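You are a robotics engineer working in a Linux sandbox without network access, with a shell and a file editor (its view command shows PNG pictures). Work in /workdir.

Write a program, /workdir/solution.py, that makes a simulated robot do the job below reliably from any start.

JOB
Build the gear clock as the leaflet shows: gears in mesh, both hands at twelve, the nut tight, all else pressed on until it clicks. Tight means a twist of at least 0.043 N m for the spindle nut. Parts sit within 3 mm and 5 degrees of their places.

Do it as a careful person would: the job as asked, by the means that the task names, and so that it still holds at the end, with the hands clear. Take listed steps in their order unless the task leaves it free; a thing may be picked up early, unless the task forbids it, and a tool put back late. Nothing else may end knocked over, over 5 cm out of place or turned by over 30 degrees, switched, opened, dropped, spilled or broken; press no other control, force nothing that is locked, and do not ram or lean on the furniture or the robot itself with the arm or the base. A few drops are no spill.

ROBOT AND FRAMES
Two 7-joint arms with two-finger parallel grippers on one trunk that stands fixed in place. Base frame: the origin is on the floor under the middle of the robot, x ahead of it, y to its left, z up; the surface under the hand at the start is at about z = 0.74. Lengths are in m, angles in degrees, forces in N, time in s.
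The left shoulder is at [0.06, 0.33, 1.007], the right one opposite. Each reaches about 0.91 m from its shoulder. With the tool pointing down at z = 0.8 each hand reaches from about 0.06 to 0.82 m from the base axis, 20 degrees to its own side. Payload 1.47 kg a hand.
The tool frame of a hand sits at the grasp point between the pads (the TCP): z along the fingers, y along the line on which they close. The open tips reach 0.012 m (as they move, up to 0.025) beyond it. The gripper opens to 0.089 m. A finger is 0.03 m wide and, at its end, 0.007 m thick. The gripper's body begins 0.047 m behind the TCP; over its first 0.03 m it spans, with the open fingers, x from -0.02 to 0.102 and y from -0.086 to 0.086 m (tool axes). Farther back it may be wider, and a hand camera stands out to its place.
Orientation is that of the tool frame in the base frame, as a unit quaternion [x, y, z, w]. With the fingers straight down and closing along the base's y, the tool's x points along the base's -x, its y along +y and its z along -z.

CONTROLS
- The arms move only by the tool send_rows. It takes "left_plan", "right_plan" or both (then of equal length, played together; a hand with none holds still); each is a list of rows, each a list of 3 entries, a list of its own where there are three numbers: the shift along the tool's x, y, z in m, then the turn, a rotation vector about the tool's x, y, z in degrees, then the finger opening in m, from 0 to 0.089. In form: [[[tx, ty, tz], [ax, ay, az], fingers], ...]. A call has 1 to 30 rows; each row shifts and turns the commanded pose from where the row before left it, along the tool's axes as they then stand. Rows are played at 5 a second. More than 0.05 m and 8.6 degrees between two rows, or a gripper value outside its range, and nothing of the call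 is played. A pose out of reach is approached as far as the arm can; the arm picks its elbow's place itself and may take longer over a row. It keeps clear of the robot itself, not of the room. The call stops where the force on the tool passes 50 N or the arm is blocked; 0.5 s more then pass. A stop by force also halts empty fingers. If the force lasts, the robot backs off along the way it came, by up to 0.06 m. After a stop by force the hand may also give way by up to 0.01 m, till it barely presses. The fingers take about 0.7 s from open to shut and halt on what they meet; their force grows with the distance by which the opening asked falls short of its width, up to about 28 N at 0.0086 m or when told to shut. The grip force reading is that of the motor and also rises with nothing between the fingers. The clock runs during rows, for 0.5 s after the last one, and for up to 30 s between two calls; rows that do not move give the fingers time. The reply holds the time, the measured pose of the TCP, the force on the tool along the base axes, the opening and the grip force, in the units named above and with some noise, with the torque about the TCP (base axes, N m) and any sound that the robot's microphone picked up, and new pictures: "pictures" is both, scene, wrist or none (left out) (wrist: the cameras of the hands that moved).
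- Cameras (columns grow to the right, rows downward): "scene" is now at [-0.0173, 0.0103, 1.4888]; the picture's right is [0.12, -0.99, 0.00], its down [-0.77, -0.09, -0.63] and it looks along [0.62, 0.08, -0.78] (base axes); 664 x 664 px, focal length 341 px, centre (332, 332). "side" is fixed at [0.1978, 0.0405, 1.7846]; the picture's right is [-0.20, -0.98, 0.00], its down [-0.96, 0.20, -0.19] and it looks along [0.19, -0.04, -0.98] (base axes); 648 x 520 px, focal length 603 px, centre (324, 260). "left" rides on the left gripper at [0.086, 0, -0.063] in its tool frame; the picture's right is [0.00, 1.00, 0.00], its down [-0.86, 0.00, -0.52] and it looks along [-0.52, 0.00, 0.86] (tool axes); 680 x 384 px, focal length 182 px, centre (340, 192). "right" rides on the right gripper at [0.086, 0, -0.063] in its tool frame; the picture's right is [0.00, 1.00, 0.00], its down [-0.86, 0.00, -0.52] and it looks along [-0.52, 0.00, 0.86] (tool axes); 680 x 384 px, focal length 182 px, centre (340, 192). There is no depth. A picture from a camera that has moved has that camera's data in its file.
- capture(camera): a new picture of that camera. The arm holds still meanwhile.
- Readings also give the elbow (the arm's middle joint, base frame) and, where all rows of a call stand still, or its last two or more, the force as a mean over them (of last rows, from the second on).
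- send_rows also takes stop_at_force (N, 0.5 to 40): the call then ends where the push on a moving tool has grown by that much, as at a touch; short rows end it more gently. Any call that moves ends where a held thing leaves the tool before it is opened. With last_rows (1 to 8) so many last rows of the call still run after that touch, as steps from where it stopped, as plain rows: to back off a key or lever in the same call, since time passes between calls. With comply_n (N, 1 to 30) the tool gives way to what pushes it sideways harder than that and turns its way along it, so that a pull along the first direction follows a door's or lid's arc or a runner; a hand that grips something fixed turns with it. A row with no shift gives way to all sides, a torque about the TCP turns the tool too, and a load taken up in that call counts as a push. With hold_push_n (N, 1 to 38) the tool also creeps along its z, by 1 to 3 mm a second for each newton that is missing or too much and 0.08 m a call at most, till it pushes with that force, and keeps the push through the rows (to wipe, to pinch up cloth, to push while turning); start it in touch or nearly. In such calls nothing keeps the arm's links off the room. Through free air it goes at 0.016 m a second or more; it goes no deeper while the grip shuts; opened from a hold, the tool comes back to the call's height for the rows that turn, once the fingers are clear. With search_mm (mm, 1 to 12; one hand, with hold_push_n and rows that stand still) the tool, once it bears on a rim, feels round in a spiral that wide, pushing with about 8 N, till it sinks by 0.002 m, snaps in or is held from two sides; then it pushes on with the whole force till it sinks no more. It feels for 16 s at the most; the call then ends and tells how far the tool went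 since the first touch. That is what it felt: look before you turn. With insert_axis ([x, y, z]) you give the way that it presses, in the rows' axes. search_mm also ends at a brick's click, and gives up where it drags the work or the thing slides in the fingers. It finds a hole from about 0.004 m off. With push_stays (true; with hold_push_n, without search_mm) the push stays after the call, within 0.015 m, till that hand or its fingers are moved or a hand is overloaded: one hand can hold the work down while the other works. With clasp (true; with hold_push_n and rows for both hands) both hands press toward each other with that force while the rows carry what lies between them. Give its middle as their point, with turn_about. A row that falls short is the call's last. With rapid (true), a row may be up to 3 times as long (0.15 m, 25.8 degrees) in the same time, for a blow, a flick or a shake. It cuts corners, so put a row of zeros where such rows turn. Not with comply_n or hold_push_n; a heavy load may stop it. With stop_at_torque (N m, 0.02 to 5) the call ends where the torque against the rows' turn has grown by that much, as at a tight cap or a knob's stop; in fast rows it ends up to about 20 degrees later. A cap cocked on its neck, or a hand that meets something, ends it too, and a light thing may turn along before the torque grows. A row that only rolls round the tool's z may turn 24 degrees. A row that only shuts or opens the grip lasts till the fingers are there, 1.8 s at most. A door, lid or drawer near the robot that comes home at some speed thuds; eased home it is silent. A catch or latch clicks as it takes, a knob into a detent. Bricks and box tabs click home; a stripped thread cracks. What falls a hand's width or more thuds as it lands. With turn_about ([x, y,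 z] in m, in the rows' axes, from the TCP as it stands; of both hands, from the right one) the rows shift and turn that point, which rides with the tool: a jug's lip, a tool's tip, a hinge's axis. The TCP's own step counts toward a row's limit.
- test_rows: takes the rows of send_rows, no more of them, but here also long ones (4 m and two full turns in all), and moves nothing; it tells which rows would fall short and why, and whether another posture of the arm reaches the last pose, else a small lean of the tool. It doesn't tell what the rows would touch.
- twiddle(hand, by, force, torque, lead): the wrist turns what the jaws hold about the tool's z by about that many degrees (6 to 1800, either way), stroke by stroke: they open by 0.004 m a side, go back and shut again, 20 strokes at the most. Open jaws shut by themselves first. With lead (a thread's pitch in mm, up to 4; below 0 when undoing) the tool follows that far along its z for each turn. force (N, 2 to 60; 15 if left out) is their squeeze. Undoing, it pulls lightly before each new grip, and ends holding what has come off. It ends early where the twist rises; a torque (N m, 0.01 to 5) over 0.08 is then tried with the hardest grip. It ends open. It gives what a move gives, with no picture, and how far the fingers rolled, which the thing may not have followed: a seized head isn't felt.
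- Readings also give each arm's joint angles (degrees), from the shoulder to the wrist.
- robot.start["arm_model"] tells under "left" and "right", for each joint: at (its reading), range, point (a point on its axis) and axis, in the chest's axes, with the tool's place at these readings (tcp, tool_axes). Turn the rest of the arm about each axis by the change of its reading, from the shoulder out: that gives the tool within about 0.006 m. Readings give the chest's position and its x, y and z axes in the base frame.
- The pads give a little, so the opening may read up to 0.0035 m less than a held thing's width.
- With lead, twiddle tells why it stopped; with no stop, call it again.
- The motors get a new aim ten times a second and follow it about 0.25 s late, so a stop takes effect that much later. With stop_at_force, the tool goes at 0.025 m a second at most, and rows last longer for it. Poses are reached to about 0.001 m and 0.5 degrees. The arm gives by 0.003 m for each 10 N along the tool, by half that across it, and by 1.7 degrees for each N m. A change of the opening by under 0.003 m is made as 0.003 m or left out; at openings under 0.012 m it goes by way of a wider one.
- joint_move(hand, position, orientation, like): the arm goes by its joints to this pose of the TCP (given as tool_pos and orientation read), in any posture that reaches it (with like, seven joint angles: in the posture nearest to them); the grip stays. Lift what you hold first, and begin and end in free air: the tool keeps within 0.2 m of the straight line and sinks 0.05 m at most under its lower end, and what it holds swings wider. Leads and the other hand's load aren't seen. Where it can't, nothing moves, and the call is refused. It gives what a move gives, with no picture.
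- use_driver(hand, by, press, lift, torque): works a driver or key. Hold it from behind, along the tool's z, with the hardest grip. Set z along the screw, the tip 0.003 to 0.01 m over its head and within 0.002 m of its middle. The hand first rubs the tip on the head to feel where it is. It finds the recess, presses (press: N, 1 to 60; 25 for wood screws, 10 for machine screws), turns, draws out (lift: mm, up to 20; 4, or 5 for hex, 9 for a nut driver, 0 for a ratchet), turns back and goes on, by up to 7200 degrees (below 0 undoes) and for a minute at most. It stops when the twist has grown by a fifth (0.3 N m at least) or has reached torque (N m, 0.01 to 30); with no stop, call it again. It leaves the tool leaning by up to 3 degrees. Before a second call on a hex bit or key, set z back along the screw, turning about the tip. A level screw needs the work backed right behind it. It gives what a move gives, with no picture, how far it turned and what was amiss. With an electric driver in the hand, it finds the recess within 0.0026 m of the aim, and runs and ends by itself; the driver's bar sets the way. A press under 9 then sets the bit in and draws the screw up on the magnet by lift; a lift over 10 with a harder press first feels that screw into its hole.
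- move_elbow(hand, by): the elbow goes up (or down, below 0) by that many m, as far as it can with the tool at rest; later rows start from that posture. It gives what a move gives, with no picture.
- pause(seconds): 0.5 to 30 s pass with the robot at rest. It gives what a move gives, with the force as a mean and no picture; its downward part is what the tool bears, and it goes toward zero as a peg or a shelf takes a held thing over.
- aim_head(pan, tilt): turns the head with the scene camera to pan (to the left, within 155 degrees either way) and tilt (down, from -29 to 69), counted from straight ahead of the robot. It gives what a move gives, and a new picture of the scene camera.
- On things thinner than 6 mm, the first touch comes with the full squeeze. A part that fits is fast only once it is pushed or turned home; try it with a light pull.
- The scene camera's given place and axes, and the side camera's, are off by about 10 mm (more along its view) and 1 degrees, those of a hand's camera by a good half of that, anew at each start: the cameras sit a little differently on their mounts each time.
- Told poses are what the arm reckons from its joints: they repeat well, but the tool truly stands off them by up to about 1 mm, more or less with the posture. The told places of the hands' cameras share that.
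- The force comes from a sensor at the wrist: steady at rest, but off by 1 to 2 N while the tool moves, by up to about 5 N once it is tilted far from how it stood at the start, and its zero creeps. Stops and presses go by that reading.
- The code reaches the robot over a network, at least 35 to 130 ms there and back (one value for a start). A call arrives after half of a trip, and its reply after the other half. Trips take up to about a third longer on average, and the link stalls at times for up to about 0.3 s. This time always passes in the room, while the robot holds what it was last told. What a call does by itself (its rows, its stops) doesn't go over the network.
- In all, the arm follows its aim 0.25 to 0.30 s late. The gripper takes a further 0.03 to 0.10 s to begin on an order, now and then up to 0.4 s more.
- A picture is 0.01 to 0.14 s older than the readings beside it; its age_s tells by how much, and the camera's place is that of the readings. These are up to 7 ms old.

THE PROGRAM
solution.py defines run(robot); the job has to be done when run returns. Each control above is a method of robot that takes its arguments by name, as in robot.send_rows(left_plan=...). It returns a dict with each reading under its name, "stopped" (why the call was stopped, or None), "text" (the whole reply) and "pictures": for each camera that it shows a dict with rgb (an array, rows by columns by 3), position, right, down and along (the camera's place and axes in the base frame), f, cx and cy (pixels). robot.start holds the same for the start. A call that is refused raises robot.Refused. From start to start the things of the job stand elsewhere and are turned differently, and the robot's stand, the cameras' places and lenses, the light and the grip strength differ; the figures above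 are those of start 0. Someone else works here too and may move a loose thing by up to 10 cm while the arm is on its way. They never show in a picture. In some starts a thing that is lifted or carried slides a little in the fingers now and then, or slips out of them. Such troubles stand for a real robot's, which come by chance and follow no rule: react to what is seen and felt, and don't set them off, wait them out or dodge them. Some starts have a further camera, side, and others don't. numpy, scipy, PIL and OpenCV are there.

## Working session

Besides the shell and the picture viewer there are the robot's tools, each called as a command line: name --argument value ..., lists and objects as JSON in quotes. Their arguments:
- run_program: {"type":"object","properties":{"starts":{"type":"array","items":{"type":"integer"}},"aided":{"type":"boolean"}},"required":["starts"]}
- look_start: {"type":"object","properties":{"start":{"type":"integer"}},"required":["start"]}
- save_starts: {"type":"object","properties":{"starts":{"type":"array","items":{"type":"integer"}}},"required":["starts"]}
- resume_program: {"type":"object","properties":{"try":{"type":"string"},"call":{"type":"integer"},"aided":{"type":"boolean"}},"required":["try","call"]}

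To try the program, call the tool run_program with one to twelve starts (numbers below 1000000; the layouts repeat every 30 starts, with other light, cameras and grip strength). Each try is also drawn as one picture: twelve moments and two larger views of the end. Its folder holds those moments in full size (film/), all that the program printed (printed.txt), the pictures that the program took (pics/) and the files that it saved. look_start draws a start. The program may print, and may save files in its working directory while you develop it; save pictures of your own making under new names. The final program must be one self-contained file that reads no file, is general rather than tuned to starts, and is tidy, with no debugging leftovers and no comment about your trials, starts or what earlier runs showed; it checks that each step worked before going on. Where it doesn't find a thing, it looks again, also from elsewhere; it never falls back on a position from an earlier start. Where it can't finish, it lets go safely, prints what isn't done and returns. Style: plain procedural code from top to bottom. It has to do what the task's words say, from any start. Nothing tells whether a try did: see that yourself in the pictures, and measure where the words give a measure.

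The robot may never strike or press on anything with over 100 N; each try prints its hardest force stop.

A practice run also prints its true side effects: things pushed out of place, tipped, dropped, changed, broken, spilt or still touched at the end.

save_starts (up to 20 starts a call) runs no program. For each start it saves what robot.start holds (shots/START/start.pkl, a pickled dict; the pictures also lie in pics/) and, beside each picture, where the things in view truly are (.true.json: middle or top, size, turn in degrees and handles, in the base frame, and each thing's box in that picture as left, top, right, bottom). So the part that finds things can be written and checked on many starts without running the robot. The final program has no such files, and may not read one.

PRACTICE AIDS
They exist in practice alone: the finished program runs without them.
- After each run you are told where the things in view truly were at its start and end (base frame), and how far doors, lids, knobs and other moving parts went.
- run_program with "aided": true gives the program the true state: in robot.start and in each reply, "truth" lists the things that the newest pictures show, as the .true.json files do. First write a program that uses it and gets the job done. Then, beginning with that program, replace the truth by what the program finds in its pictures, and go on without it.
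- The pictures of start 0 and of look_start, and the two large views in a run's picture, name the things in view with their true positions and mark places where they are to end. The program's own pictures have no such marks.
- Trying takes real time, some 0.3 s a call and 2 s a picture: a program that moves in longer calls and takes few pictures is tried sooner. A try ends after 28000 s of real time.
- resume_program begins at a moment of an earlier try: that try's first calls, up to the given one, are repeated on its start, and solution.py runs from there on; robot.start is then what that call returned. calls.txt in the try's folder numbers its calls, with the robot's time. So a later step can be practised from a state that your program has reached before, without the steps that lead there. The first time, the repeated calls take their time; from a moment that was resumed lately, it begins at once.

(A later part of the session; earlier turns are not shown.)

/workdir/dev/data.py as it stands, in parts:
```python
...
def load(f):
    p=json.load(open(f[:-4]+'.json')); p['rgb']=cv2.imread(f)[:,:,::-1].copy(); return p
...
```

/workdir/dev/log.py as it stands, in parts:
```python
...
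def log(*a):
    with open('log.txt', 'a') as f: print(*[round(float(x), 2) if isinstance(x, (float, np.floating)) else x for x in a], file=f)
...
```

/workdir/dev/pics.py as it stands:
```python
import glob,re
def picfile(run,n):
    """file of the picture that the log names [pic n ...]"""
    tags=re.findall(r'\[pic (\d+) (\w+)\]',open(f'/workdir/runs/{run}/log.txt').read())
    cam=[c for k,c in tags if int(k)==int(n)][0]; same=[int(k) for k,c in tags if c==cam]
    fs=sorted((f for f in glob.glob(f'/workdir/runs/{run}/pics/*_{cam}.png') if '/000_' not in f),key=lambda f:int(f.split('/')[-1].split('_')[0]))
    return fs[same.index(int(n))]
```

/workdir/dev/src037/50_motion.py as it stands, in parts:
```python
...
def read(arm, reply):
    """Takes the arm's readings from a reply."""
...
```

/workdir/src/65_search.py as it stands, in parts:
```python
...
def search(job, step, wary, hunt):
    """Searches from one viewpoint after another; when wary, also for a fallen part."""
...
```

```bash
cd /workdir && ls runs/039_start22 | head; head -3 runs/039_start22/calls.txt; grep -n "!!\|go short\|elbow " runs/039_start22/log.txt | grep -v "snap\|thud\|click" | cut -c1-260 | head -40
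```

```text
calls.txt
film
film.png
log.txt
pics
printed.txt
solution.py
1 2.9 s send_rows
2 4.2 s move_elbow
3 6.8 s send_rows
2:  elbow left moved [-0.3 -0.6  0.4] lean 104.36 37.15 [63.1, -31.1, -35.7, 123.8, -17.8, 82.7, -68.9] [35.1, -24.9, -15.0, 124.4, -6.4, 79.9, -80.2]
5:  elbow right moved [-0.1 -0.1  0. ] lean -2.87 -2.45 [33.3, -6.4, -4.6, 120.0, -0.6, 66.4, -99.3] [33.3, -6.4, -4.6, 120.0, -0.6, 66.4, -99.4]
444:  elbow left moved [0.3 0.6 0.1] lean 106.23 56.05 [15.1, 47.2, 48.5, 87.3, -38.1, 63.1, -107.9] [29.6, 39.0, 26.9, 88.8, -19.8, 57.1, -117.8]
788:   !! None stopped in row 9 (right hand): the held thing left the tool; the commanded pose is now the measured one
800:   !! pop None
925:   !! None stopped in row 19 (left hand): the torque grew by the amount asked; the commanded pose is now the measured one
997:  elbow left moved [-0.3  0.2  0.1] lean 97.12 26.38 [-14.0, 43.6, 44.4, 90.3, -33.8, 60.2, -125.0] [9.4, 35.0, 12.9, 91.9, -9.1, 54.2, -139.3]
1480:  elbow right moved [ 0.1  0.1 -0.2] lean 91.41 72.36 [-40.9, -39.0, 24.3, 146.0, 15.8, 71.4, -155.0] [-35.1, -37.6, 19.7, 146.2, 12.5, 70.5, -151.9]
1507:  elbow right moved [ 0.1 -0.2 -0.2] lean -100.38 -56.77 [-7.0, 32.1, 49.9, 110.1, -31.0, 52.2, -96.1] [8.4, 25.5, 31.9, 111.0, -17.6, 48.4, -105.0]
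1670:  elbow right moved [ 0.1  0.2 -0.2] lean 94.68 75.53 [-41.9, -39.6, 24.9, 146.2, 16.5, 71.3, -156.3] [-36.5, -38.1, 20.5, 146.3, 13.4, 70.5, -153.2]
1713:  elbow right moved [ 0.2 -0.4  0.2] lean 94.94 73.45 [-41.9, -39.8, 25.2, 146.3, 16.4, 71.1, -155.7] [-35.4, -38.1, 20.0, 146.5, 12.6, 70.1, -152.1]
1716:  elbow right moved [-0.5  0.5  0.1] lean 126.68 22.34 [-91.4, -38.3, 122.4, 107.7, 39.2, 56.5, -46.6] [-128.7, -23.6, 166.7, 110.0, 7.5, 47.3, -25.9]
1783:  elbow right moved [ 0.   0.5 -0.4] lean -140.18 -51.93 [-148.4, 44.3, 145.3, 145.4, -24.4, 74.8, -116.1] [-174.4, 36.7, 165.6, 146.5, -9.2, 69.7, -130.9]
1810:  elbow right moved [ 0.1  0.  -0.1] lean -144.24 -65.96 [-147.5, 44.9, 144.6, 145.4, -25.0, 74.9, -115.8] [-170.1, 37.4, 162.0, 146.4, -11.5, 70.0, -129.0]
1833:  elbow right moved [0.1 0.4 0.2] lean -149.25 -71.31 [-146.3, 45.2, 143.5, 145.2, -25.7, 75.5, -115.1] [-168.3, 37.6, 160.4, 146.2, -12.5, 70.4, -128.1]
1840:  elbow right moved [ 0.   0.  -0.3] lean 99.64 61.54 [-145.7, -37.6, 133.5, 100.6, 32.4, 55.8, -97.2] [-158.1, -31.8, 149.3, 101.5, 19.9, 52.0, -89.5]
1849:  elbow right moved [ 0.8 -0.3  0.3] lean -147.29 -67.59 [-146.9, 45.4, 144.1, 145.5, -25.6, 75.1, -115.5] [-169.7, 37.6, 161.6, 146.4, -11.8, 70.0, -128.9]
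1878:  elbow right moved [0.2 0.1 0.3] lean -144.56 -66.23 [-147.6, 44.9, 144.5, 145.5, -25.1, 74.9, -115.9] [-170.1, 37.5, 161.9, 146.4, -11.5, 70.0, -129.1]
1901:  elbow right moved [0.4 0.3 0.4] lean -146.12 -65.94 [-147.3, 45.1, 144.4, 145.6, -25.4, 74.9, -115.4] [-170.1, 37.5, 162.1, 146.5, -11.6, 69.9, -128.8]
1914:  elbow right moved [ 0.3  0.1 -0.1] lean -141.82 -51.53 [-148.4, 44.6, 144.8, 145.5, -24.4, 74.8, -116.8] [-175.0, 36.6, 165.6, 146.5, -8.8, 69.6, -131.6]
1921:  elbow right moved [-0.3  0.3 -0.1] lean -148.64 -69.96 [-146.1, 45.1, 143.6, 145.1, -25.8, 75.5, -115.1] [-168.7, 37.5, 160.9, 146.2, -12.3, 70.2, -128.3]
1928:  elbow right moved [0.4 0.2 0.3] lean -146.32 -67.03 [-147.2, 45.0, 144.3, 145.6, -25.3, 74.9, -115.8] [-169.6, 37.5, 161.6, 146.5, -11.9, 69.9, -128.9]
1935:  elbow right moved [-0.1 -0.1 -0.1] lean -145.68 -65.66 [-147.6, 44.9, 144.4, 145.4, -25.0, 75.0, -115.9] [-170.4, 37.4, 162.0, 146.4, -11.4, 70.2, -129.2]
1964:  elbow right moved [-0.1  0.3 -0.1] lean -141.13 -52.94 [-148.2, 44.3, 145.1, 145.3, -24.6, 74.7, -115.9] [-174.2, 36.7, 165.5, 146.4, -9.3, 69.5, -130.7]
1998:  elbow right moved [-0.1  0.5  0.4] lean -145.42 -67.21 [-147.2, 45.0, 144.4, 145.5, -25.4, 75.2, -115.6] [-169.8, 37.5, 161.8, 146.4, -11.8, 70.3, -128.8]
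2014:  elbow right moved [ 0.1  0.3 -0.1] lean -146.55 -67.6 [-146.6, 44.9, 143.9, 145.1, -25.4, 75.4, -115.1] [-169.3, 37.2, 161.4, 146.1, -11.9, 70.3, -128.4]
2029:  elbow right moved [ 0.5  0.8 -0.1] lean -142.42 -54.04 [-148.0, 44.4, 144.9, 145.3, -24.8, 74.9, -116.3] [-173.8, 36.7, 165.1, 146.4, -9.6, 69.6, -131.0]
2052:  elbow right moved [ 0.3 -0.4  0.1] lean -142.21 -51.03 [-148.3, 44.6, 145.0, 145.5, -24.5, 74.7, -116.0] [-174.7, 36.6, 165.7, 146.4, -8.9, 69.6, -131.2]
2076:  elbow right moved [ 0.7 -0.1 -0.1] lean -149.41 -70.19 [-146.5, 45.6, 143.8, 145.5, -25.8, 75.4, -115.3] [-168.9, 37.8, 160.9, 146.5, -12.2, 70.1, -128.7]
2089:  elbow right moved [ 0.4 -0.2  0.7] lean -145.16 -53.99 [-147.3, 44.9, 144.4, 145.4, -25.0, 75.1, -115.6] [-173.7, 36.7, 165.0, 146.3, -9.5, 69.9, -130.8]
2096:  elbow right moved [0. 0. 0.] lean -151.15 -73.55 [-145.7, 45.7, 143.3, 145.2, -26.3, 75.7, -114.5] [-168.0, 37.8, 160.2, 146.3, -12.9, 70.4, -127.7]
2103:  elbow right moved [0.5 0.1 0.1] lean -148.92 -68.56 [-146.4, 45.4, 144.0, 145.4, -25.8, 75.4, -115.0] [-169.0, 37.6, 161.4, 146.3, -12.2, 70.2, -128.3]
2110:  elbow right moved [ 0.  -0.1  0.1] lean -141.92 -52.7 [-148.7, 44.6, 145.1, 145.6, -24.3, 74.5, -116.6] [-174.5, 36.8, 165.2, 146.5, -9.0, 69.5, -131.5]
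2151:  elbow right moved [-0.2  0.2 -0.1] lean -147.74 -68.75 [-146.4, 45.1, 143.7, 145.2, -25.6, 75.4, -115.1] [-168.9, 37.5, 161.0, 146.3, -12.1, 70.2, -128.2]
2182:  elbow right moved [-0.1  0.2  0. ] lean -147.47 -68.52 [-146.8, 45.3, 144.2, 145.5, -25.7, 75.2, -115.2] [-169.3, 37.8, 161.4, 146.5, -12.1, 70.1, -128.4]
2198:  elbow right moved [ 0.   0.3 -0.2] lean -147.18 -67.89 [-146.9, 45.1, 144.0, 145.4, -25.3, 75.2, -115.2] [-169.5, 37.5, 161.5, 146.4, -11.8, 70.2, -128.6]
2205:  elbow right moved [-0.2  0.5  0.5] lean 91.45 46.83 [-132.6, -38.8, 137.8, 96.2, 29.9, 56.9, -86.6] [-147.3, -32.9, 156.9, 97.2, 15.1, 53.1, -77.6]
2218:  elbow right moved [0.6 1.1 0.2] lean -148.15 -67.9 [-146.7, 45.4, 143.9, 145.6, -25.7, 75.1, -114.7] [-169.3, 37.7, 161.4, 146.7, -12.0, 69.9, -128.0]
2248:  elbow right moved [0.4 0.3 0. ] lean -145.27 -68.0 [-147.3, 45.0, 144.6, 145.5, -25.3, 75.2, -115.3] [-169.5, 37.6, 161.7, 146.4, -11.9, 70.2, -128.4]
2277:  elbow right moved [-0.1  0.5  0. ] lean -145.07 -66.91 [-147.3, 44.8, 144.4, 145.3, -25.1, 75.0, -115.4] [-169.7, 37.4, 161.7, 146.2, -11.7, 70.2, -128.4]
```

```bash
cd /workdir && for r in "22 352" "27 548" "20 494"; do set -- $r; echo "== $1"; awk -v c=$2 '/^=====/{on=($NF==c)} on' runs/039_start$1/log.txt | grep "spotted\|identify\|survey\|pic\|TEST\|rejected\|doubt" | sed -e 's/  */ /g' | tr '\n' '|' | sed -e 's/| survey/\n survey/g' | cut -c1-260 | head -30; done
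```

```text
== 22
 survey (0, 270) left WARY| [pic 355 left]| spotted [520.27 371.58 744.65 0. ] 0.6 0| spotted [520.27 371.58 744.65 0. ] 0.6 0| [pic 358 left]| identify none [518.82 371.34 749.65 0. ] 0.51
 survey (0, -270) right WARY| [pic 362 right]| spotted [ 506.78 -308.79 744.65 -0. ] 0.12 72| rejected [ 450.83 -196.65 744.65 0. ] 0.41| rejected [ 450.72 -144.89 744.65 0. ] 0.36| rejected [ 450.89 -247.01 744.65 0. ] 0.36| rejected [ 450.88 -301.3 744.65 0.
 survey (0, 60) left WARY| [pic 369 left]
 survey (0, -60) left WARY| [pic 371 left]
 survey (-90, 170) left WARY| [pic 373 left]| spotted [520.9 372.75 744.65 0. ] 0.54 0| spotted [520.84 372.74 744.65 0. ] 0.55 0
 survey (-90, -170) right WARY| [pic 376 right]| rejected [ 451.38 -197.15 744.65 0. ] 0.26| rejected [ 452.4 -144. 744.65 0. ] 0.23| rejected [ 569.5 -195.63 744.65 -24.17] 0.27
 survey (70, 220) left WARY| [pic 379 left]| spotted [519.03 372.57 744.65 -0. ] 0.62 0| spotted [519.01 372.58 744.65 -0. ] 0.62 0
 survey (70, -220) right WARY| [pic 382 right]| rejected [ 571.28 -196.67 744.65 0. ] 0.27
 survey (-70, 380) left WARY| [pic 385 left]| spotted [520.93 370.52 744.65 0. ] 0.48 0| spotted [520.91 370.52 744.65 0. ] 0.48 0
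 survey (-70, -380) right WARY| [pic 388 right]| rejected [ 451.08 -301.3 744.65 0. ] 0.3| rejected [ 451.3 -248.18 744.65 100.67] 0.23| rejected [ 569.47 -196.63 744.65 -64.71] 0.32
 survey (70, 390) left WARY| [pic 391 left]| spotted [518.01 371.12 744.65 0. ] 0.48 0| spotted [517.11 371.06 744.65 0. ] 0.49 0
 survey (70, -390) right WARY| [pic 394 right]| spotted [ 495.62 -314.38 744.65 -28.22] 0.23 62| spotted [ 507.16 -307.64 744.65 -87.4 ] 0.15 62| [pic 397 right]| identify none [ 497.03 -318.35 738.65 20.72] 0.04
 survey (-120, 0) left WARY| [pic 401 left]
 survey (0, 270) left | [pic 403 left]| spotted [520.23 371.33 744.65 0. ] 0.58 0
 survey (0, -270) right | [pic 406 right]
 survey (0, 60) left | [pic 409 left]
 survey (0, -60) left | [pic 411 left]
 survey (-90, 170) left | [pic 413 left]| spotted [521.62 372.63 744.65 0. ] 0.6 0
 survey (-90, -170) right | [pic 416 right]
 survey (70, 220) left | [pic 419 left]| spotted [519.08 372.62 744.65 0. ] 0.63 0
 survey (70, -220) right | [pic 422 right]
 survey (-70, 380) left | [pic 425 left]| spotted [521.29 370.53 744.65 0. ] 0.43 0
 survey (-70, -380) right | [pic 428 right]
 survey (70, 390) left | [pic 431 left]| spotted [517.66 370.77 744.65 0. ] 0.51 0
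 survey (70, -390) right | [pic 434 right]
 survey (-120, 0) left | [pic 437 left]| [pic 439 left]|
== 27
 survey (70, 220) left WARY| [pic 551 left]
 survey (0, 270) left WARY| [pic 553 left]
 survey (0, -270) right WARY| [pic 556 right]| spotted [ 450.73 -418.99 745.01 58.08] 0.12 62| rejected [ 403.15 -296.99 745.01 0. ] 0.34| rejected [ 403.06 -245.12 745.01 0. ] 0.31| rejected [ 403.32 -349.26 745.01 0. ] 0.33| rejected [ 522.92 -296.74 745.01 
 survey (0, 60) left WARY| [pic 563 left]| spotted [517.37 -4.67 760.01 0. ] 0.73 0| spotted [517.37 -4.67 760.01 0. ] 0.73 0| [pic 566 left]| identify none [515.44 -4.64 765.01 -0. ] 0.36
 survey (0, -60) right WARY| [pic 570 right]| spotted [516.79 -2.37 760.01 0. ] 0.54 0| spotted [516.78 -2.36 760.01 0. ] 0.54 0
 survey (-90, 170) left WARY| [pic 573 left]| spotted [518.13 -5.8 760.01 149.98] 0.47 62| spotted [518.27 -5.79 760.01 153.41] 0.51 62
 survey (-90, -170) right WARY| [pic 576 right]| rejected [ 403.85 -245.16 745.01 0. ] 0.32
 survey (70, -220) right WARY| [pic 578 right]| rejected [ 523.26 -296.99 745.01 -0. ] 0.32
 survey (-70, 380) left WARY| [pic 581 left]
 survey (-70, -380) right WARY| [pic 584 right]| rejected [ 402.25 -401.78 745.01 0. ] 0.3
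 survey (70, 390) left WARY| [pic 587 left]| spotted [626.01 432.97 745.01 177.2 ] 0.07 62| [pic 590 left]| identify none [618.16 435.46 750.01 54.61] 0.13
 survey (70, -390) right WARY| [pic 594 right]
 survey (-120, 0) right WARY| [pic 596 right]
 survey (70, 220) left | [pic 599 left]
 survey (0, 270) left | [pic 601 left]
 survey (0, -270) right | [pic 604 right]
 survey (0, 60) left | [pic 607 left]| spotted [517.6 -5.41 760.01 0. ] 0.71 0
 survey (0, -60) right | [pic 610 right]| spotted [517.62 -2.37 760.01 0. ] 0.5 0
 survey (-90, 170) left | [pic 613 left]| spotted [518.37 -6.21 760.01 0. ] 0.53 0
 survey (-90, -170) right | [pic 616 right]
 survey (70, -220) right | [pic 618 right]
 survey (-70, 380) left | [pic 621 left]
 survey (-70, -380) right | [pic 624 right]
 survey (70, 390) left | [pic 627 left]
 survey (70, -390) right | [pic 630 right]
 survey (-120, 0) right | [pic 632 right]| [pic 634 right]|
== 20
 survey (0, 270) left WARY| [pic 497 left]| spotted [421.46 158.96 745.6 170.48] 0.48 62| spotted [421.46 158.92 745.6 168.86] 0.48 62| [pic 500 left]| identify [423.66 158.69 750.6 0. ] 0.22 72 [0.95 1.22 1.07 1.04]| doubtful
 survey (0, -270) right WARY| [pic 504 right]| rejected [ 451.8 -346.32 745.6 0. ] 0.31| rejected [ 451.88 -294.29 745.6 0. ] 0.26| rejected [ 450.75 -398.13 745.6 0. ] 0.31| rejected [ 451.23 -450.15 745.6 0. ] 0.27
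 survey (0, 60) right WARY| [pic 506 right]
 survey (0, -60) right WARY| [pic 508 right]| rejected [ 570.07 -293.34 745.6 -0. ] 0.31
 survey (-90, 170) left WARY| [pic 511 left]| spotted [419.6 159.63 745.6 1.63] 0.5 62| spotted [419.6 159.63 745.6 1.63] 0.5 62
 survey (-90, -170) right WARY| [pic 514 right]| rejected [ 451.78 -293.96 745.6 0. ] 0.33| rejected [ 451.82 -346.12 745.6 0. ] 0.28
 survey (70, 220) left WARY| [pic 517 left]
 survey (70, -220) right WARY| [pic 520 right]| spotted [ 511. -455.09 745.6 226.15] 0.08 62| spotted [ 767.75 -284.87 745.6 142.29] 0.17 62| rejected [ 571.17 -346.18 745.6 -0. ] 0.34| [pic 523 right]| identify none [ 759.98 -292.92 750.6 243.91] -0.53| [pic 
 survey (-70, 380) left WARY| [pic 531 left]| spotted [420.04 159.72 745.6 243.7 ] 0.49 62| spotted [420.04 159.72 745.6 243.7 ] 0.49 62
 survey (-70, -380) right WARY| [pic 534 right]| rejected [ 451. -398.42 745.6 0. ] 0.31| rejected [ 451.05 -450.29 745.6 0. ] 0.38
 survey (70, 390) left WARY| [pic 537 left]
 survey (70, -390) right WARY| [pic 540 right]| rejected [ 571.48 -347.05 745.6 -0. ] 0.22
 survey (-120, 0) right WARY| [pic 542 right]
 survey (0, 270) left | [pic 545 left]| spotted [420.12 159.42 745.6 -0. ] 0.46 0
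 survey (0, -270) right | [pic 548 right]
 survey (0, 60) right | [pic 550 right]
 survey (0, -60) right | [pic 552 right]
 survey (-90, 170) left | [pic 555 left]| spotted [420.53 160.84 745.6 0. ] 0.43 0
 survey (-90, -170) right | [pic 558 right]
 survey (70, 220) left | [pic 561 left]
 survey (70, -220) right | [pic 564 right]
 survey (-70, 380) left | [pic 567 left]| spotted [419.83 158.35 745.6 -0. ] 0.38 0
 survey (-70, -380) right | [pic 570 right]
 survey (70, 390) left | [pic 573 left]
 survey (70, -390) right | [pic 576 right]
 survey (-120, 0) right | [pic 578 right]| [pic 581 right]| identify [422.03 158.17 739.6 -0. ] 0.12 72 [0.94 1.46 1.03 1.01]| [pic 597 right]| identify [ 578.43 -105.87 765.6 -0. ] 0.26 72 [1.1 1.44 1.15 1.2 ]| [pic 615 right]| identify [ 578.61 -106.6 754.6 
 survey (0, 270) left WARY| [pic 670 left]
 survey (0, -270) right WARY| [pic 673 right]| rejected [ 451.72 -346.38 745.6 0. ] 0.33| rejected [ 451.75 -294.53 745.6 0. ] 0.27| rejected [ 451.56 -398.28 745.6 0. ] 0.32| rejected [ 572.37 -399.96 745.6 -0. ] 0.22
 survey (0, 60) right WARY| [pic 675 right]
 survey (0, -60) right WARY| [pic 677 right]
```

```bash
cd /workdir && cat > dev/elb.py <<'EOF'
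import pickle,re,sys,glob,numpy as np
from scipy.spatial.transform import Rotation as R
np.set_printoptions(suppress=True,precision=0,linewidth=200)
S=pickle.load(open(sorted(glob.glob('/workdir/shots/*/start.pkl'))[0],'rb'))
def fk(name,q):
    m=S['arm_model'][name]; js=m['joints'] if 'joints' in m else m
    ch=np.array(S['chest position']); out=[]
    for p,n in ((np.array(S[name+'_elbow'])-ch,3),(np.array(m['tcp']),7)):
        for j,a in reversed(list(zip(js,q))[:n]):
            p=R.from_rotvec(np.radians(a-j['at'])*np.array(j['axis'])).apply(p-j['point'])+j['point']
        out.append(1000*(p+ch))
    return out
if __name__=='__main__':
    for pre in sys.argv[1:]:
      for d in sorted(glob.glob('/workdir/runs/'+pre+'*')):
        best=[]
        for l in open(d+'/log.txt'):
            if l.startswith('  elbow'):
                name=l.split()[1]; qs=re.findall(r'\[[^\]]*,[^\]]*\]',l)
                for q in qs: e,t=fk(name,eval(q)); best.append((e[0],name,e,t,q))
        best.sort(key=lambda b:b[0]); print(d.split('/')[-1],len(best),*(best[0][1:] if best else ()))
EOF
python3 -c "
import pickle,glob
S=pickle.load(open(sorted(glob.glob('/workdir/shots/*/start.pkl'))[0],'rb')); m=S['arm_model']; print(m.keys()); print(m['right'].keys() if hasattr(m['right'],'keys') else m['right']); print([j['range'] for j in m['right']['joints']])"; python3 dev/elb.py 039 037; grep -n "^  at" runs/039_start22/log.txt | python3 -c "
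import sys,re,numpy as np
r=[(eval(re.search(r'\[.*?\]',l).group(0)),l.split(':')[0]) for l in sys.stdin]
r.sort(key=lambda a:np.hypot(a[0][0]-60,abs(a[0][1])-330)); print([(np.round(a[0][:4]).tolist(),a[1]) for a in r[:6]])"
```

```text
dict_keys(['left', 'right'])
dict_keys(['at', 'range', 'point', 'axis', 'slides', 'tcp', 'tool_axes'])
[([386.0, -356.0, 812.0, -36.0], '4595'), ([387.0, -354.0, 812.0, -35.0], '1628'), ([397.0, -292.0, 812.0, -25.0], '2992'), ([397.0, -291.0, 812.0, -25.0], '3431'), ([397.0, -287.0, 812.0, -24.0], '2038'), ([398.0, -286.0, 812.0, -24.0], '1863')]Traceback (most recent call last):
  File "<string>", line 3, in <module>
    S=pickle.load(open(sorted(glob.glob('/workdir/shots/*/start.pkl'))[0],'rb')); m=S['arm_model']; print(m.keys()); print(m['right'].keys() if hasattr(m['right'],'keys') else m['right']); print([j['range'] for j in m['right']['joints']])
                                                                                                                                                                                                                        ~~~~~~~~~~^^^^^^^^^^
KeyError: 'joints'
Traceback (most recent call last):
  File "/workdir/dev/elb.py", line 20, in <module>
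    for q in qs: e,t=fk(name,eval(q)); best.append((e[0],name,e,t,q))
                     ~~^^^^^^^^^^^^^^
  File "/workdir/dev/elb.py", line 10, in fk
    p=R.from_rotvec(np.radians(a-j['at'])*np.array(j['axis'])).apply(p-j['point'])+j['point']
                                 ~^^^^^^
TypeError: string indices must be integers, not 'str'
```

View /workdir/runs/039_start22/film.png

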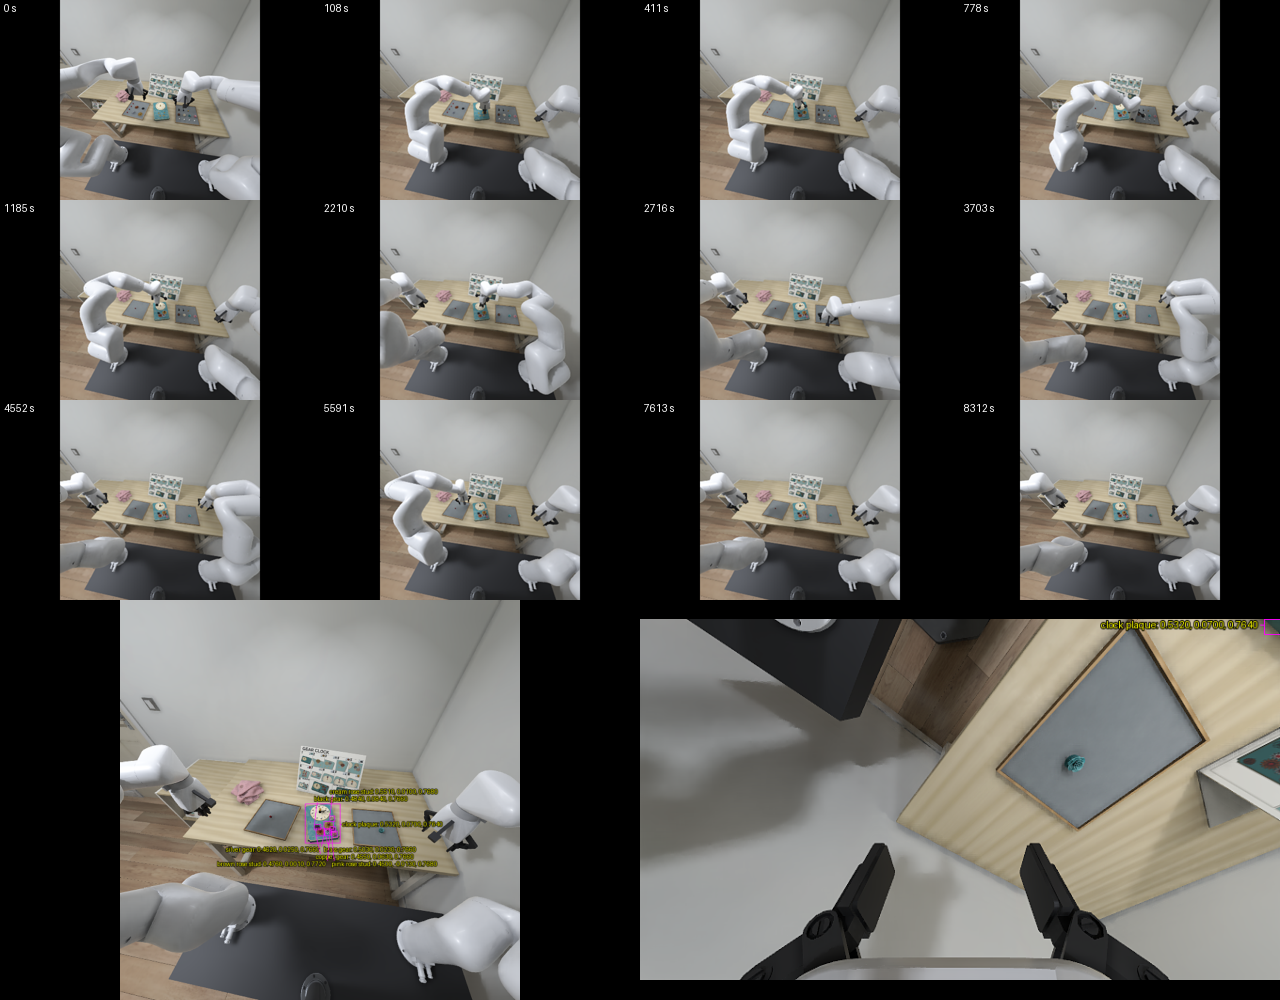

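```bash
cd /workdir && ls shots | tr '\n' ' '; ls runs/039_start22/pics | grep right | tail -3; cat > dev/t70.py <<'EOF'
import sys,json,glob,cv2,numpy as np
def top(path,z,half=(0,1000,-900,900),s=2.5):
    j=json.load(open(path.replace('.png','.json').replace('.jpg','.json'))); im=cv2.imread(path)
    j=j.get('camera',j) if isinstance(j.get('camera',None),dict) else j
    xs=np.arange(half[1],half[0],-s); ys=np.arange(half[3],half[2],-s); Y,X=np.meshgrid(ys,xs)
    P=np.stack([X,Y,0*X+z],-1)-1000*np.array(j['position']); A=np.array([j['right'],j['down'],j['along']]); L=P@A.T
    u=L[...,0]/np.maximum(L[...,2],1)*j['f']+j['cx']; v=L[...,1]/np.maximum(L[...,2],1)*j['f']+j['cy']
    o=cv2.remap(im,u.astype('f4'),v.astype('f4'),cv2.INTER_LINEAR)
    for y in range(half[2],half[3]+1,100):
        c=int((half[3]-y)/s); cv2.line(o,(c,0),(c,8),(0,0,255)); cv2.putText(o,str(y//100),(c-6,20),0,.4,(0,0,255))
    for x in range(half[0],half[1]+1,100):
        c=int((half[1]-x)/s); cv2.putText(o,str(x//100),(0,c+4),0,.4,(0,0,255))
    return o
if __name__=='__main__':
    cv2.imwrite('/workdir/dev/a.png',np.vstack([top(a.split(':')[0],float(a.split(':')[1])) for a in sys.argv[1:]]))
EOF
p=$(ls runs/039_start22/pics/*right.png | tail -1); ls shots/22 shots/22/pics 2>/dev/null| head -12; cat ${p%.png}.json | head -c 500
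```

```text
0 1 10 11 12 13 14 15 16 17 18 19 2 20 21 22 23 24 25 26 27 28 29 3 4 5 6 7 8 9 968_right.png
979_right.json
979_right.png
shots/22:
pics
start.pkl

shots/22/pics:
000_left.json
000_left.png
000_left.true.json
000_right.json
000_right.png
000_right.true.json
000_scene.json
{"position": [0.506, 0.0828, 0.8956], "right": [0.044, 0.9991, 0.004], "down": [0.8557, -0.0398, 0.5159], "along": [0.5156, -0.0192, -0.8566], "f": 181.9, "cx": 340.0, "cy": 192.0, "age_s": 0.027}
```

```bash
cd /workdir && cat > dev/t71.py <<'EOF'
import sys; sys.path.insert(0,'/workdir/dev')
from t70 import *
ims=[]
for s in range(30):
    im=cv2.imread(f'/workdir/shots/{s}/pics/000_scene.png'); im=cv2.resize(im[0:520],(266,208),interpolation=cv2.INTER_AREA); cv2.putText(im,str(s),(4,18),0,.6,(0,0,255),2); ims.append(im)
cv2.imwrite('/workdir/dev/a.png',np.vstack([np.hstack(ims[i:i+6]) for i in range(0,30,6)]))
cv2.imwrite('/workdir/dev/b.png',np.vstack([top('/workdir/shots/22/pics/000_scene.png',740,s=2),top('/workdir/shots/22/pics/000_scene.png',0,(-200,1000,-900,900),s=2)]))
EOF
python3 dev/t71.py
```

```text
(no output)
```

View /workdir/dev/a.png

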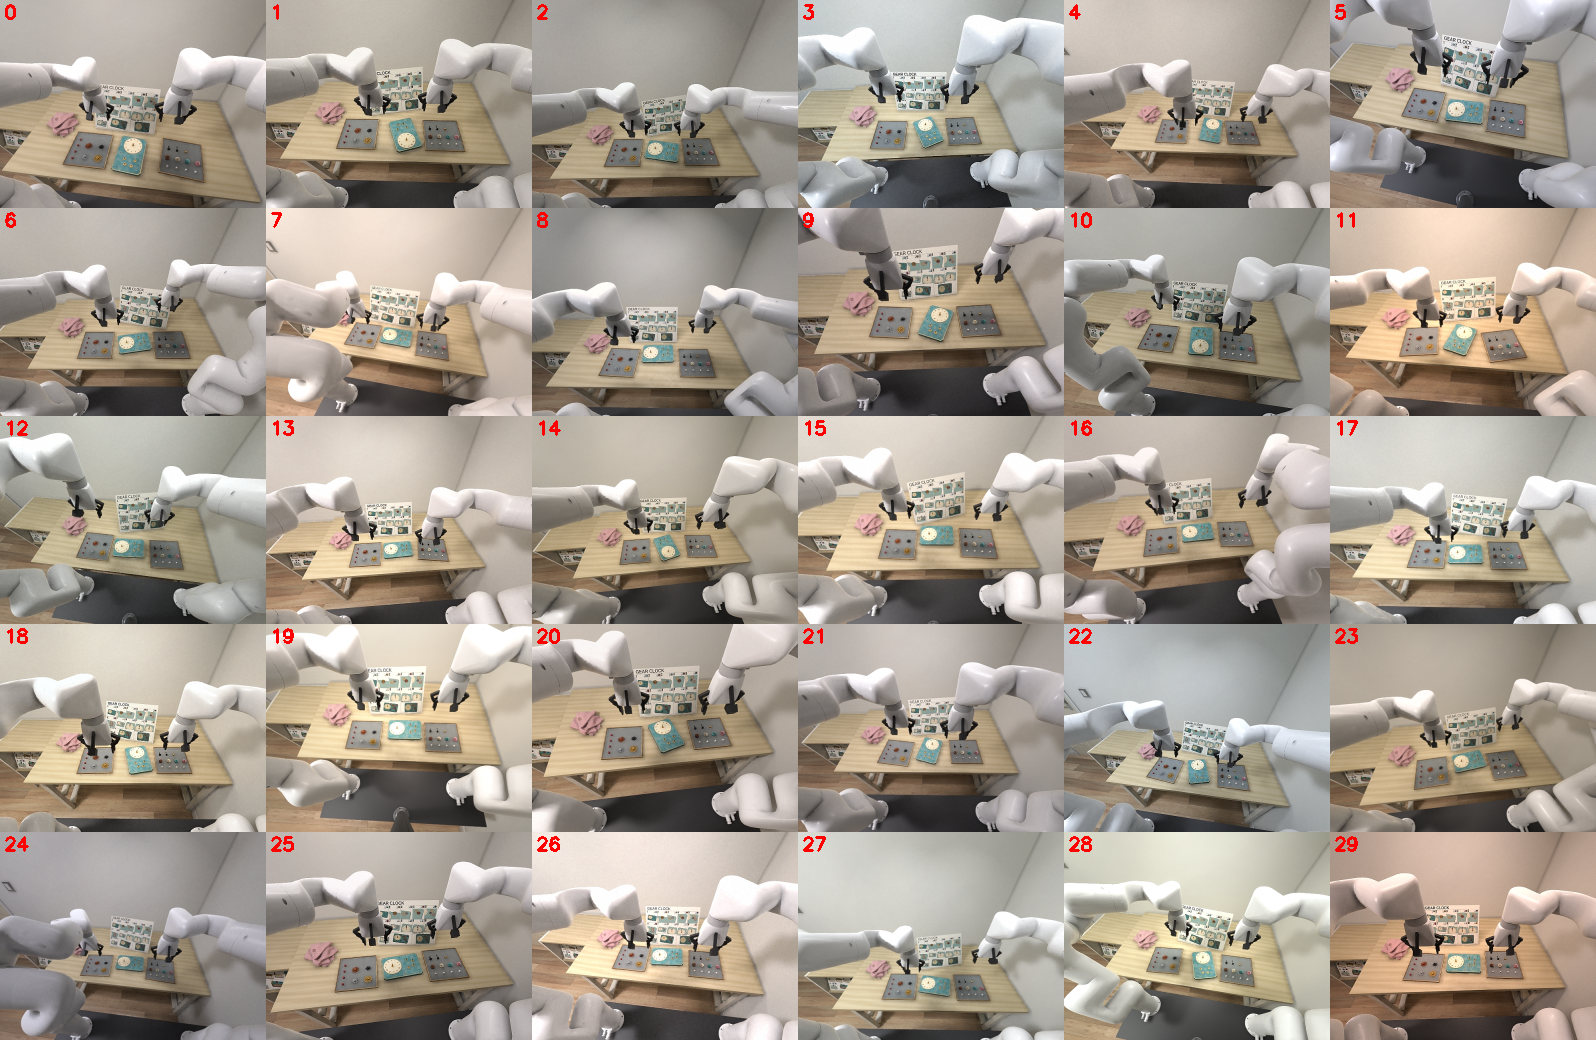

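View /workdir/dev/b.png

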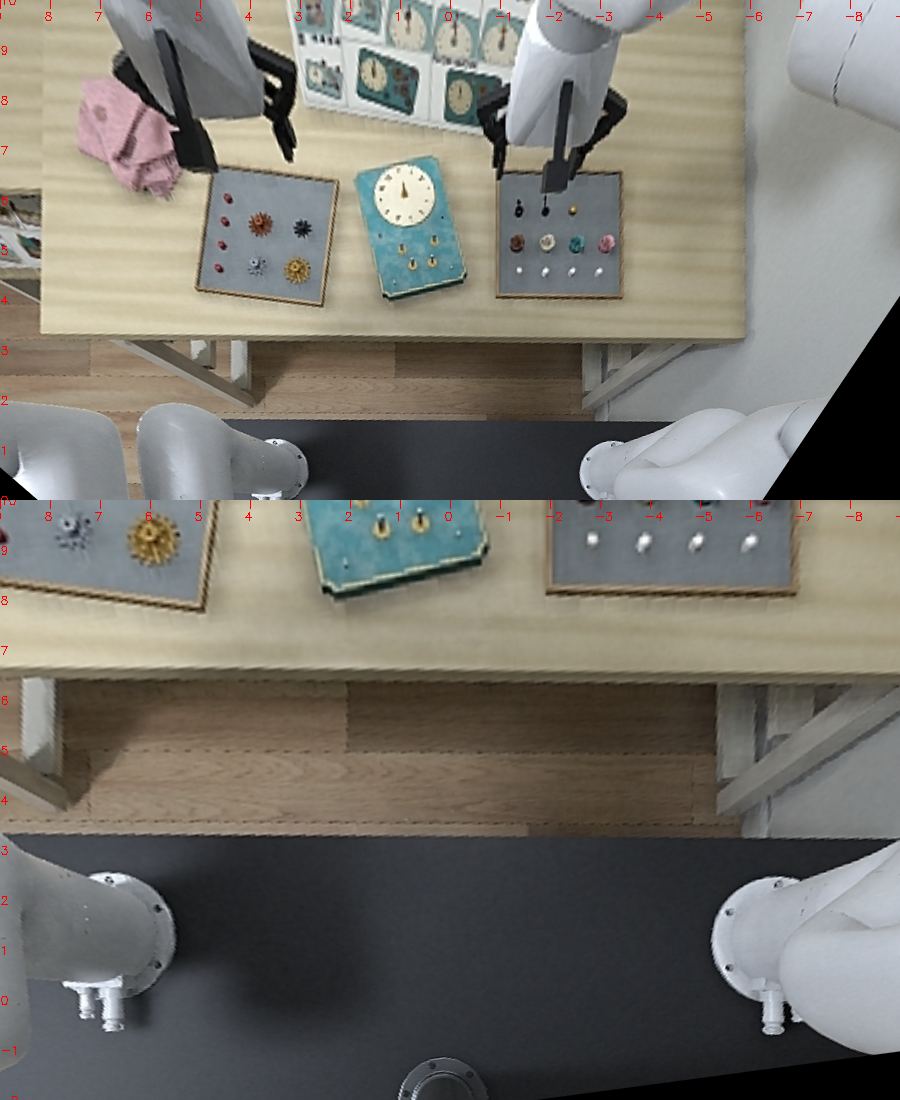

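```bash
cd /workdir && cat > dev/elb.py <<'EOF'
import pickle,re,sys,glob,numpy as np
from scipy.spatial.transform import Rotation as R
np.set_printoptions(suppress=True,precision=0,linewidth=200)
S=pickle.load(open('/workdir/shots/0/start.pkl','rb'))
def fk(name,q):
    m=S['arm_model'][name]; ch=np.array(S['chest position']); out=[]
    for p,n in ((np.array(S[name+'_elbow'])-ch,3),(np.array(m['point'][3]),3),(np.array(m['point'][4]),4),(np.array(m['point'][6]),6),(np.array(m['tcp']),7)):
        for k in reversed(range(n)):
            p=R.from_rotvec(np.radians(q[k]-m['at'][k])*np.array(m['axis'][k])).apply(p-m['point'][k])+m['point'][k]
        out.append(1000*(p+ch))
    return out
if __name__=='__main__':
    for pre in sys.argv[1:]:
      for d in sorted(glob.glob('/workdir/runs/'+pre+'*')):
        best=[]; ats=[]; arm=None; py=0
        for l in open(d+'/log.txt'):
            if l.startswith('RESULT right'): py=eval(l[l.index('['):])[1]
            if l.startswith('  elbow right'):
                for q in re.findall(r'\[[^\]]*,[^\]]*\]',l): e=fk('right',eval(q)); best.append((e[0][1],e[0],e[-1],q))
            if l.startswith('  [pic'): arm=l.split()[-1][:-1]
            if l.startswith('  at') and arm=='right': ats.append(eval(re.search(r'\[.*?\]',l).group(0))+[float(l.split()[-1])])
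        best.sort(key=lambda b:b[0]); ats=np.array(ats)
        print(d.split('/')[-1],'py %.0f'%py,'elbow',*(best[0][1:3]),'tool',ats[ats[:,1].argmin()][:4],'lean',ats[:,5].min().round(),ats[:,5].max().round())
EOF
python3 -c "
import sys; sys.path.insert(0,'dev')
from elb import *
print(S['arm_model']['right']['range'])"; python3 dev/elb.py 039 037
```

```text
[[-175.0, 175.0], [-116.0, 118.0], [-175.0, 175.0], [-3.0, 181.0], [-175.0, 175.0], [-95.0, 178.0], [-175.0, 175.0]]
039_start1 py 8 elbow [  77. -385. 1298.] [ 436. -153. 1037.] tool [ 602. -466.  811.  -49.] lean -93.0 29.0
039_start10 py 81 elbow [ -75. -407. 1260.] [ 349. -402.  978.] tool [ 540. -348.  812. -120.] lean -83.0 31.0
039_start20 py -84 elbow [  -0. -452. 1271.] [ 378. -267. 1092.] tool [ 557. -522.  812.  -56.] lean -91.0 25.0
039_start22 py 68 elbow [ -26. -489. 1243.] [ 363. -313.  959.] tool [ 631. -434.  812.  -74.] lean -83.0 108.0
039_start27 py -35 elbow [  52. -395. 1297.] [ 473. -319. 1045.] tool [ 499. -483.  811.  -53.] lean -109.0 41.0
039_start28 py 38 elbow [  76. -387. 1298.] [ 435. -159. 1013.] tool [ 528. -406.  812.  -86.] lean -111.0 83.0
039_start29 py -37 elbow [  41. -432. 1286.] [ 410. -216. 1028.] tool [ 503. -454.  811.  -50.] lean -94.0 41.0
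039_start4 py -75 elbow [  60. -437. 1284.] [ 455. -277. 1022.] tool [ 663. -592.  813.  -88.] lean -92.0 13.0
037_start40 py 81 elbow [  99. -305. 1300.] [ 456.  -77. 1002.] tool [ 507. -266.  833.  -32.] lean -88.0 1.0
037_start50 py -84 elbow [  61. -418. 1291.] [ 479. -355.  992.] tool [ 507. -469.  833.  -57.] lean -67.0 2.0
037_start51 py 20 elbow [  74. -399. 1296.] [ 432. -167. 1068.] tool [ 505. -366.  833.  -45.] lean -83.0 3.0
037_start52 py 67 elbow [ 102. -396. 1294.] [ 461. -172.  993.] tool [ 505. -317.  832.  -38.] lean -82.0 4.0
037_start53 py -96 elbow [  38. -419. 1290.] [ 450. -316. 1005.] tool [ 406. -472.  833.  -62.] lean -92.0 11.0
037_start55 py -91 elbow [   7. -444. 1276.] [ 387. -254. 1061.] tool [ 456. -467.  831.  -59.] lean -72.0 19.0
037_start56 py 71 elbow [  84. -372. 1300.] [ 442. -138. 1063.] tool [ 506. -316.  833.  -38.] lean -76.0 3.0
037_start57 py -35 elbow [  61. -411. 1293.] [ 423. -187. 1013.] tool [ 456. -416.  832.  -52.] lean -64.0 20.0
037_start58 py 37 elbow [  68. -404. 1295.] [ 428. -175. 1039.] tool [ 405. -315.  834.  -38.] lean -96.0 50.0
037_start59 py -36 elbow [  14. -447. 1276.] [ 388. -253. 1091.] tool [ 503. -414.  832.  -51.] lean -74.0 3.0
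```

```bash
cd /workdir && python3 - <<'EOF'
import glob,re,numpy as np
n=0
for d in sorted(glob.glob('runs/0[23]*')):
    try: L=open(d+'/log.txt').read().splitlines()
    except: continue
    n+=1
    E=[(l.split()[1],float(l.split('lean ')[1].split()[0]),eval(re.findall(r'\[[^\]]*,[^\]]*\]',l)[0])) for l in L[8:] if l.startswith('  elbow')]
    big=[e for e in E if abs(e[2][2])>80 or abs(e[1])>120]
    if big: print(d[5:],len(E),len(big),big[0][0],big[0][1],big[0][2][:4])
print(n)
EOF
grep -h "unwound" runs/037_start5[0-3]/log.txt | cut -c1-120; grep -h "^  elbow" runs/037*/log.txt | awk '{print $2}' | sort | uniq -c
```

```text
024_start11 23 20 left -119.08 [-117.7, -51.0, 125.9, 85.7]
036_start20 10 4 right -173.59 [29.8, -41.4, -53.8, 134.5]
036_start22 5 1 right -120.32 [-8.3, -39.2, -40.9, 164.6]
036_start27 10 3 left 240.74 [-129.1, 60.9, 129.1, 140.4]
036_start28 2 1 right -126.29 [3.4, 47.2, 55.7, 93.2]
037_start58 2 1 left 127.23 [-24.7, 36.3, 59.2, 111.4]
039_start22 191 178 right 126.68 [-91.4, -38.3, 122.4, 107.7]
039_start4 9 1 left 124.61 [28.9, -42.9, -30.9, 145.7]
83
unwound [349.8 390.  978.5] [-8.5, -35.5, -2.8, 146.5, -1.6, 69.1, -138.5]
unwound [ 350.2 -549.8  978.7] [-19.1, -21.8, -16.1, 135.7, -6.6, 65.4, -134.4]
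unwound [350.6 498.  978.6] [-17.9, -27.3, -10.5, 140.5, -5.4, 66.4, -135.1]
unwound [ 350.4 -442.3  978.4] [-15.5, -32.2, -4.8, 144.4, -2.9, 67.8, -137.3]
unwound [350.2 545.6 979. ] [-19.4, -22.2, -15.4, 136.1, -6.4, 65.5, -134.4]
unwound [ 350.1 -393.6  978.9] [-8.9, -35.5, -2.9, 146.5, -1.8, 68.8, -138.2]
unwound [349.9 381.7 978.7] [-6.9, -35.9, -2.6, 146.7, -1.7, 69.2, -138.3]
unwound [ 350.4 -558.   979.3] [-19.3, -20.8, -17.0, 134.7, -6.5, 65.5, -134.4]
     13 left
     12 right
```

```bash
cd /workdir && cat dev/t60.py | head -30; cat dev/lab.py | head -60; cat dev/crop.py
```

```text
# offline look at the grip choice
from chk import *
for f in ('50_motion','60_ready','65_search','70_fetch','80_fit'): exec(open(f'/workdir/src/{f}.py').read())
ims=[]
for spec in sys.argv[1:]:
    run,n,idx=spec.split(':'); v=getview(run,int(n)); t=open(f'/workdir/runs/{run}/log.txt').read(); i=t.index(f'[pic {n} ')
    pl=[l for l in t[:i].splitlines() if l.startswith('  plaque') and float(l.split()[-1])>25][-1]; plaque=np.array([float(x) for x in re.search(r'\[(.*?)\]',pl).group(1).split()])
    pose=np.array([float(x) for x in re.search(r'identify \[(.*?)\]',t[i:]).group(1).split()])
    arms=[SimpleNamespace(name=nm,side=s,shoulder=np.array([60,330*s]),park=np.array([350,plaque[1]+470*s,0])) for nm,s in (('left',1),('right',-1))]
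    job=SimpleNamespace(plaque=plaque,steps=leaflet_steps(),arms=arms,arm=arms[t[i:i+20].count('right')]); idx=int(idx)
    for s in job.steps[:idx]: s.done=True
    step=job.steps[idx]; sight=identify(v,plaque,step.part,pose[:3])
    job.upset={step.name}
    for failed in ([],[SimpleNamespace(yaw=0,shift=99,opening=0)]):
        g=choose_grip(job,step,sight,failed); yaw,shift,op=g.yaw,g.shift,g.opening
    g,s=obstacles(job,sight); c=project(v,sight.pose[:3]); box=(int(c[0])-70,int(c[1])-70,int(c[0])+70,int(c[1])+70)
    box=(box[0],max(box[1],0),box[2],max(box[1],0)+140); sc=2.6
    im=overlay(v,[],box,sc,False); px=lambda p:tuple(((project(v,p)-box[:2]+.5)*sc).astype(int).tolist())
    for p,w in zip(g,s):
        if w>.05: cv2.circle(im,px(p),1,(255,int(255*(1-w)),0),-1)
    for side in (-1,1):
        q=[sight.pose[:3]+spin(yaw)@[x-shift,side*(op/2+y),3] for x,y in ((-15,0),(15,0),(15,8),(-15,8))]
        cv2.polylines(im,[np.array([px(p) for p in q])],True,(0,0,255),1)
    ims.append(im)
sheet(ims,5)
"""Collects identify pictures with the outcome of the grasp that followed."""
import re,glob,pickle,numpy as np
out=[]
for d in sorted(glob.glob('/workdir/runs/03[89]_*')+glob.glob('/workdir/runs/04*')):
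    run=d.split('/')[-1]; t=open(d+'/log.txt').read(); plaque=None; idx=-1; done=[]; name=None; pic=None; cur=None
    for l in t.splitlines():
        if l.startswith('  plaque') and float(l.split()[-1])>25: plaque=[float(x) for x in re.search(r'\[(.*?)\]',l).group(1).split()]
        if l.startswith('====='): name=l[6:l.index(' call')]; call=int(l.split()[-1])
        m=re.match(r'  \[pic (\d+)',l)
        if m: pic=int(m.group(1)); cur=None
        m=re.match(r'   identify (none )?\[(.*?)\] (\S+) ?(\d*)',l)
        if m:
            cur=dict(run=run,pic=pic,name=name,call=call,plaque=plaque,pose=np.array([float(x) for x in m.group(2).split()]),score=float(m.group(3)),lean=int(m.group(4) or -1),none=bool(m.group(1)),felt=None,gap=None); out.append(cur)
        if cur is not None:
            m=re.match(r'  felt (\S+)',l)
            if m: cur['felt']=float(m.group(1))
            m=re.match(r'  grip (\S+)',l)
            if m: cur['gap']=float(m.group(1))
pickle.dump(out,open('lab.pkl','wb'))
for nm in sorted({o['name'] for o in out}):
    T=[o['score'] for o in out if o['name']==nm and o['gap'] and o['gap']>8]; F=[o['score'] for o in out if o['name']==nm and o['gap'] is not None and o['gap']<3 and o['felt']<6]
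    q=lambda x: np.round(np.percentile(x,[0,5,25,50,75,95,100]),2) if x else None
    print(nm,'true',len(T),q(T),'empty',len(F),q(F))
import sys,cv2,numpy as np,glob
from pics import picfile
# crop.py run x0,y0,x1,y1 scale cols n1 n2 ...
run=sys.argv[1]; x0,y0,x1,y1=map(int,sys.argv[2].split(',')); sc=float(sys.argv[3]); cols=int(sys.argv[4]); ims=[]
for n in sys.argv[5:]:
    r=run
    if ':' in n: r,n=n.split(':')
    f=picfile(r,n)
    im=cv2.resize(cv2.imread(f)[y0:y1,x0:x1],None,fx=sc,fy=sc,interpolation=cv2.INTER_CUBIC); cv2.putText(im,n,(4,16),0,.6,(0,0,255),2); ims.append(im)
while len(ims)%cols: ims.append(ims[0]*0)
cv2.imwrite('/workdir/dev/a.png',np.vstack([np.hstack(ims[i:i+cols]) for i in range(0,len(ims),cols)]))
```

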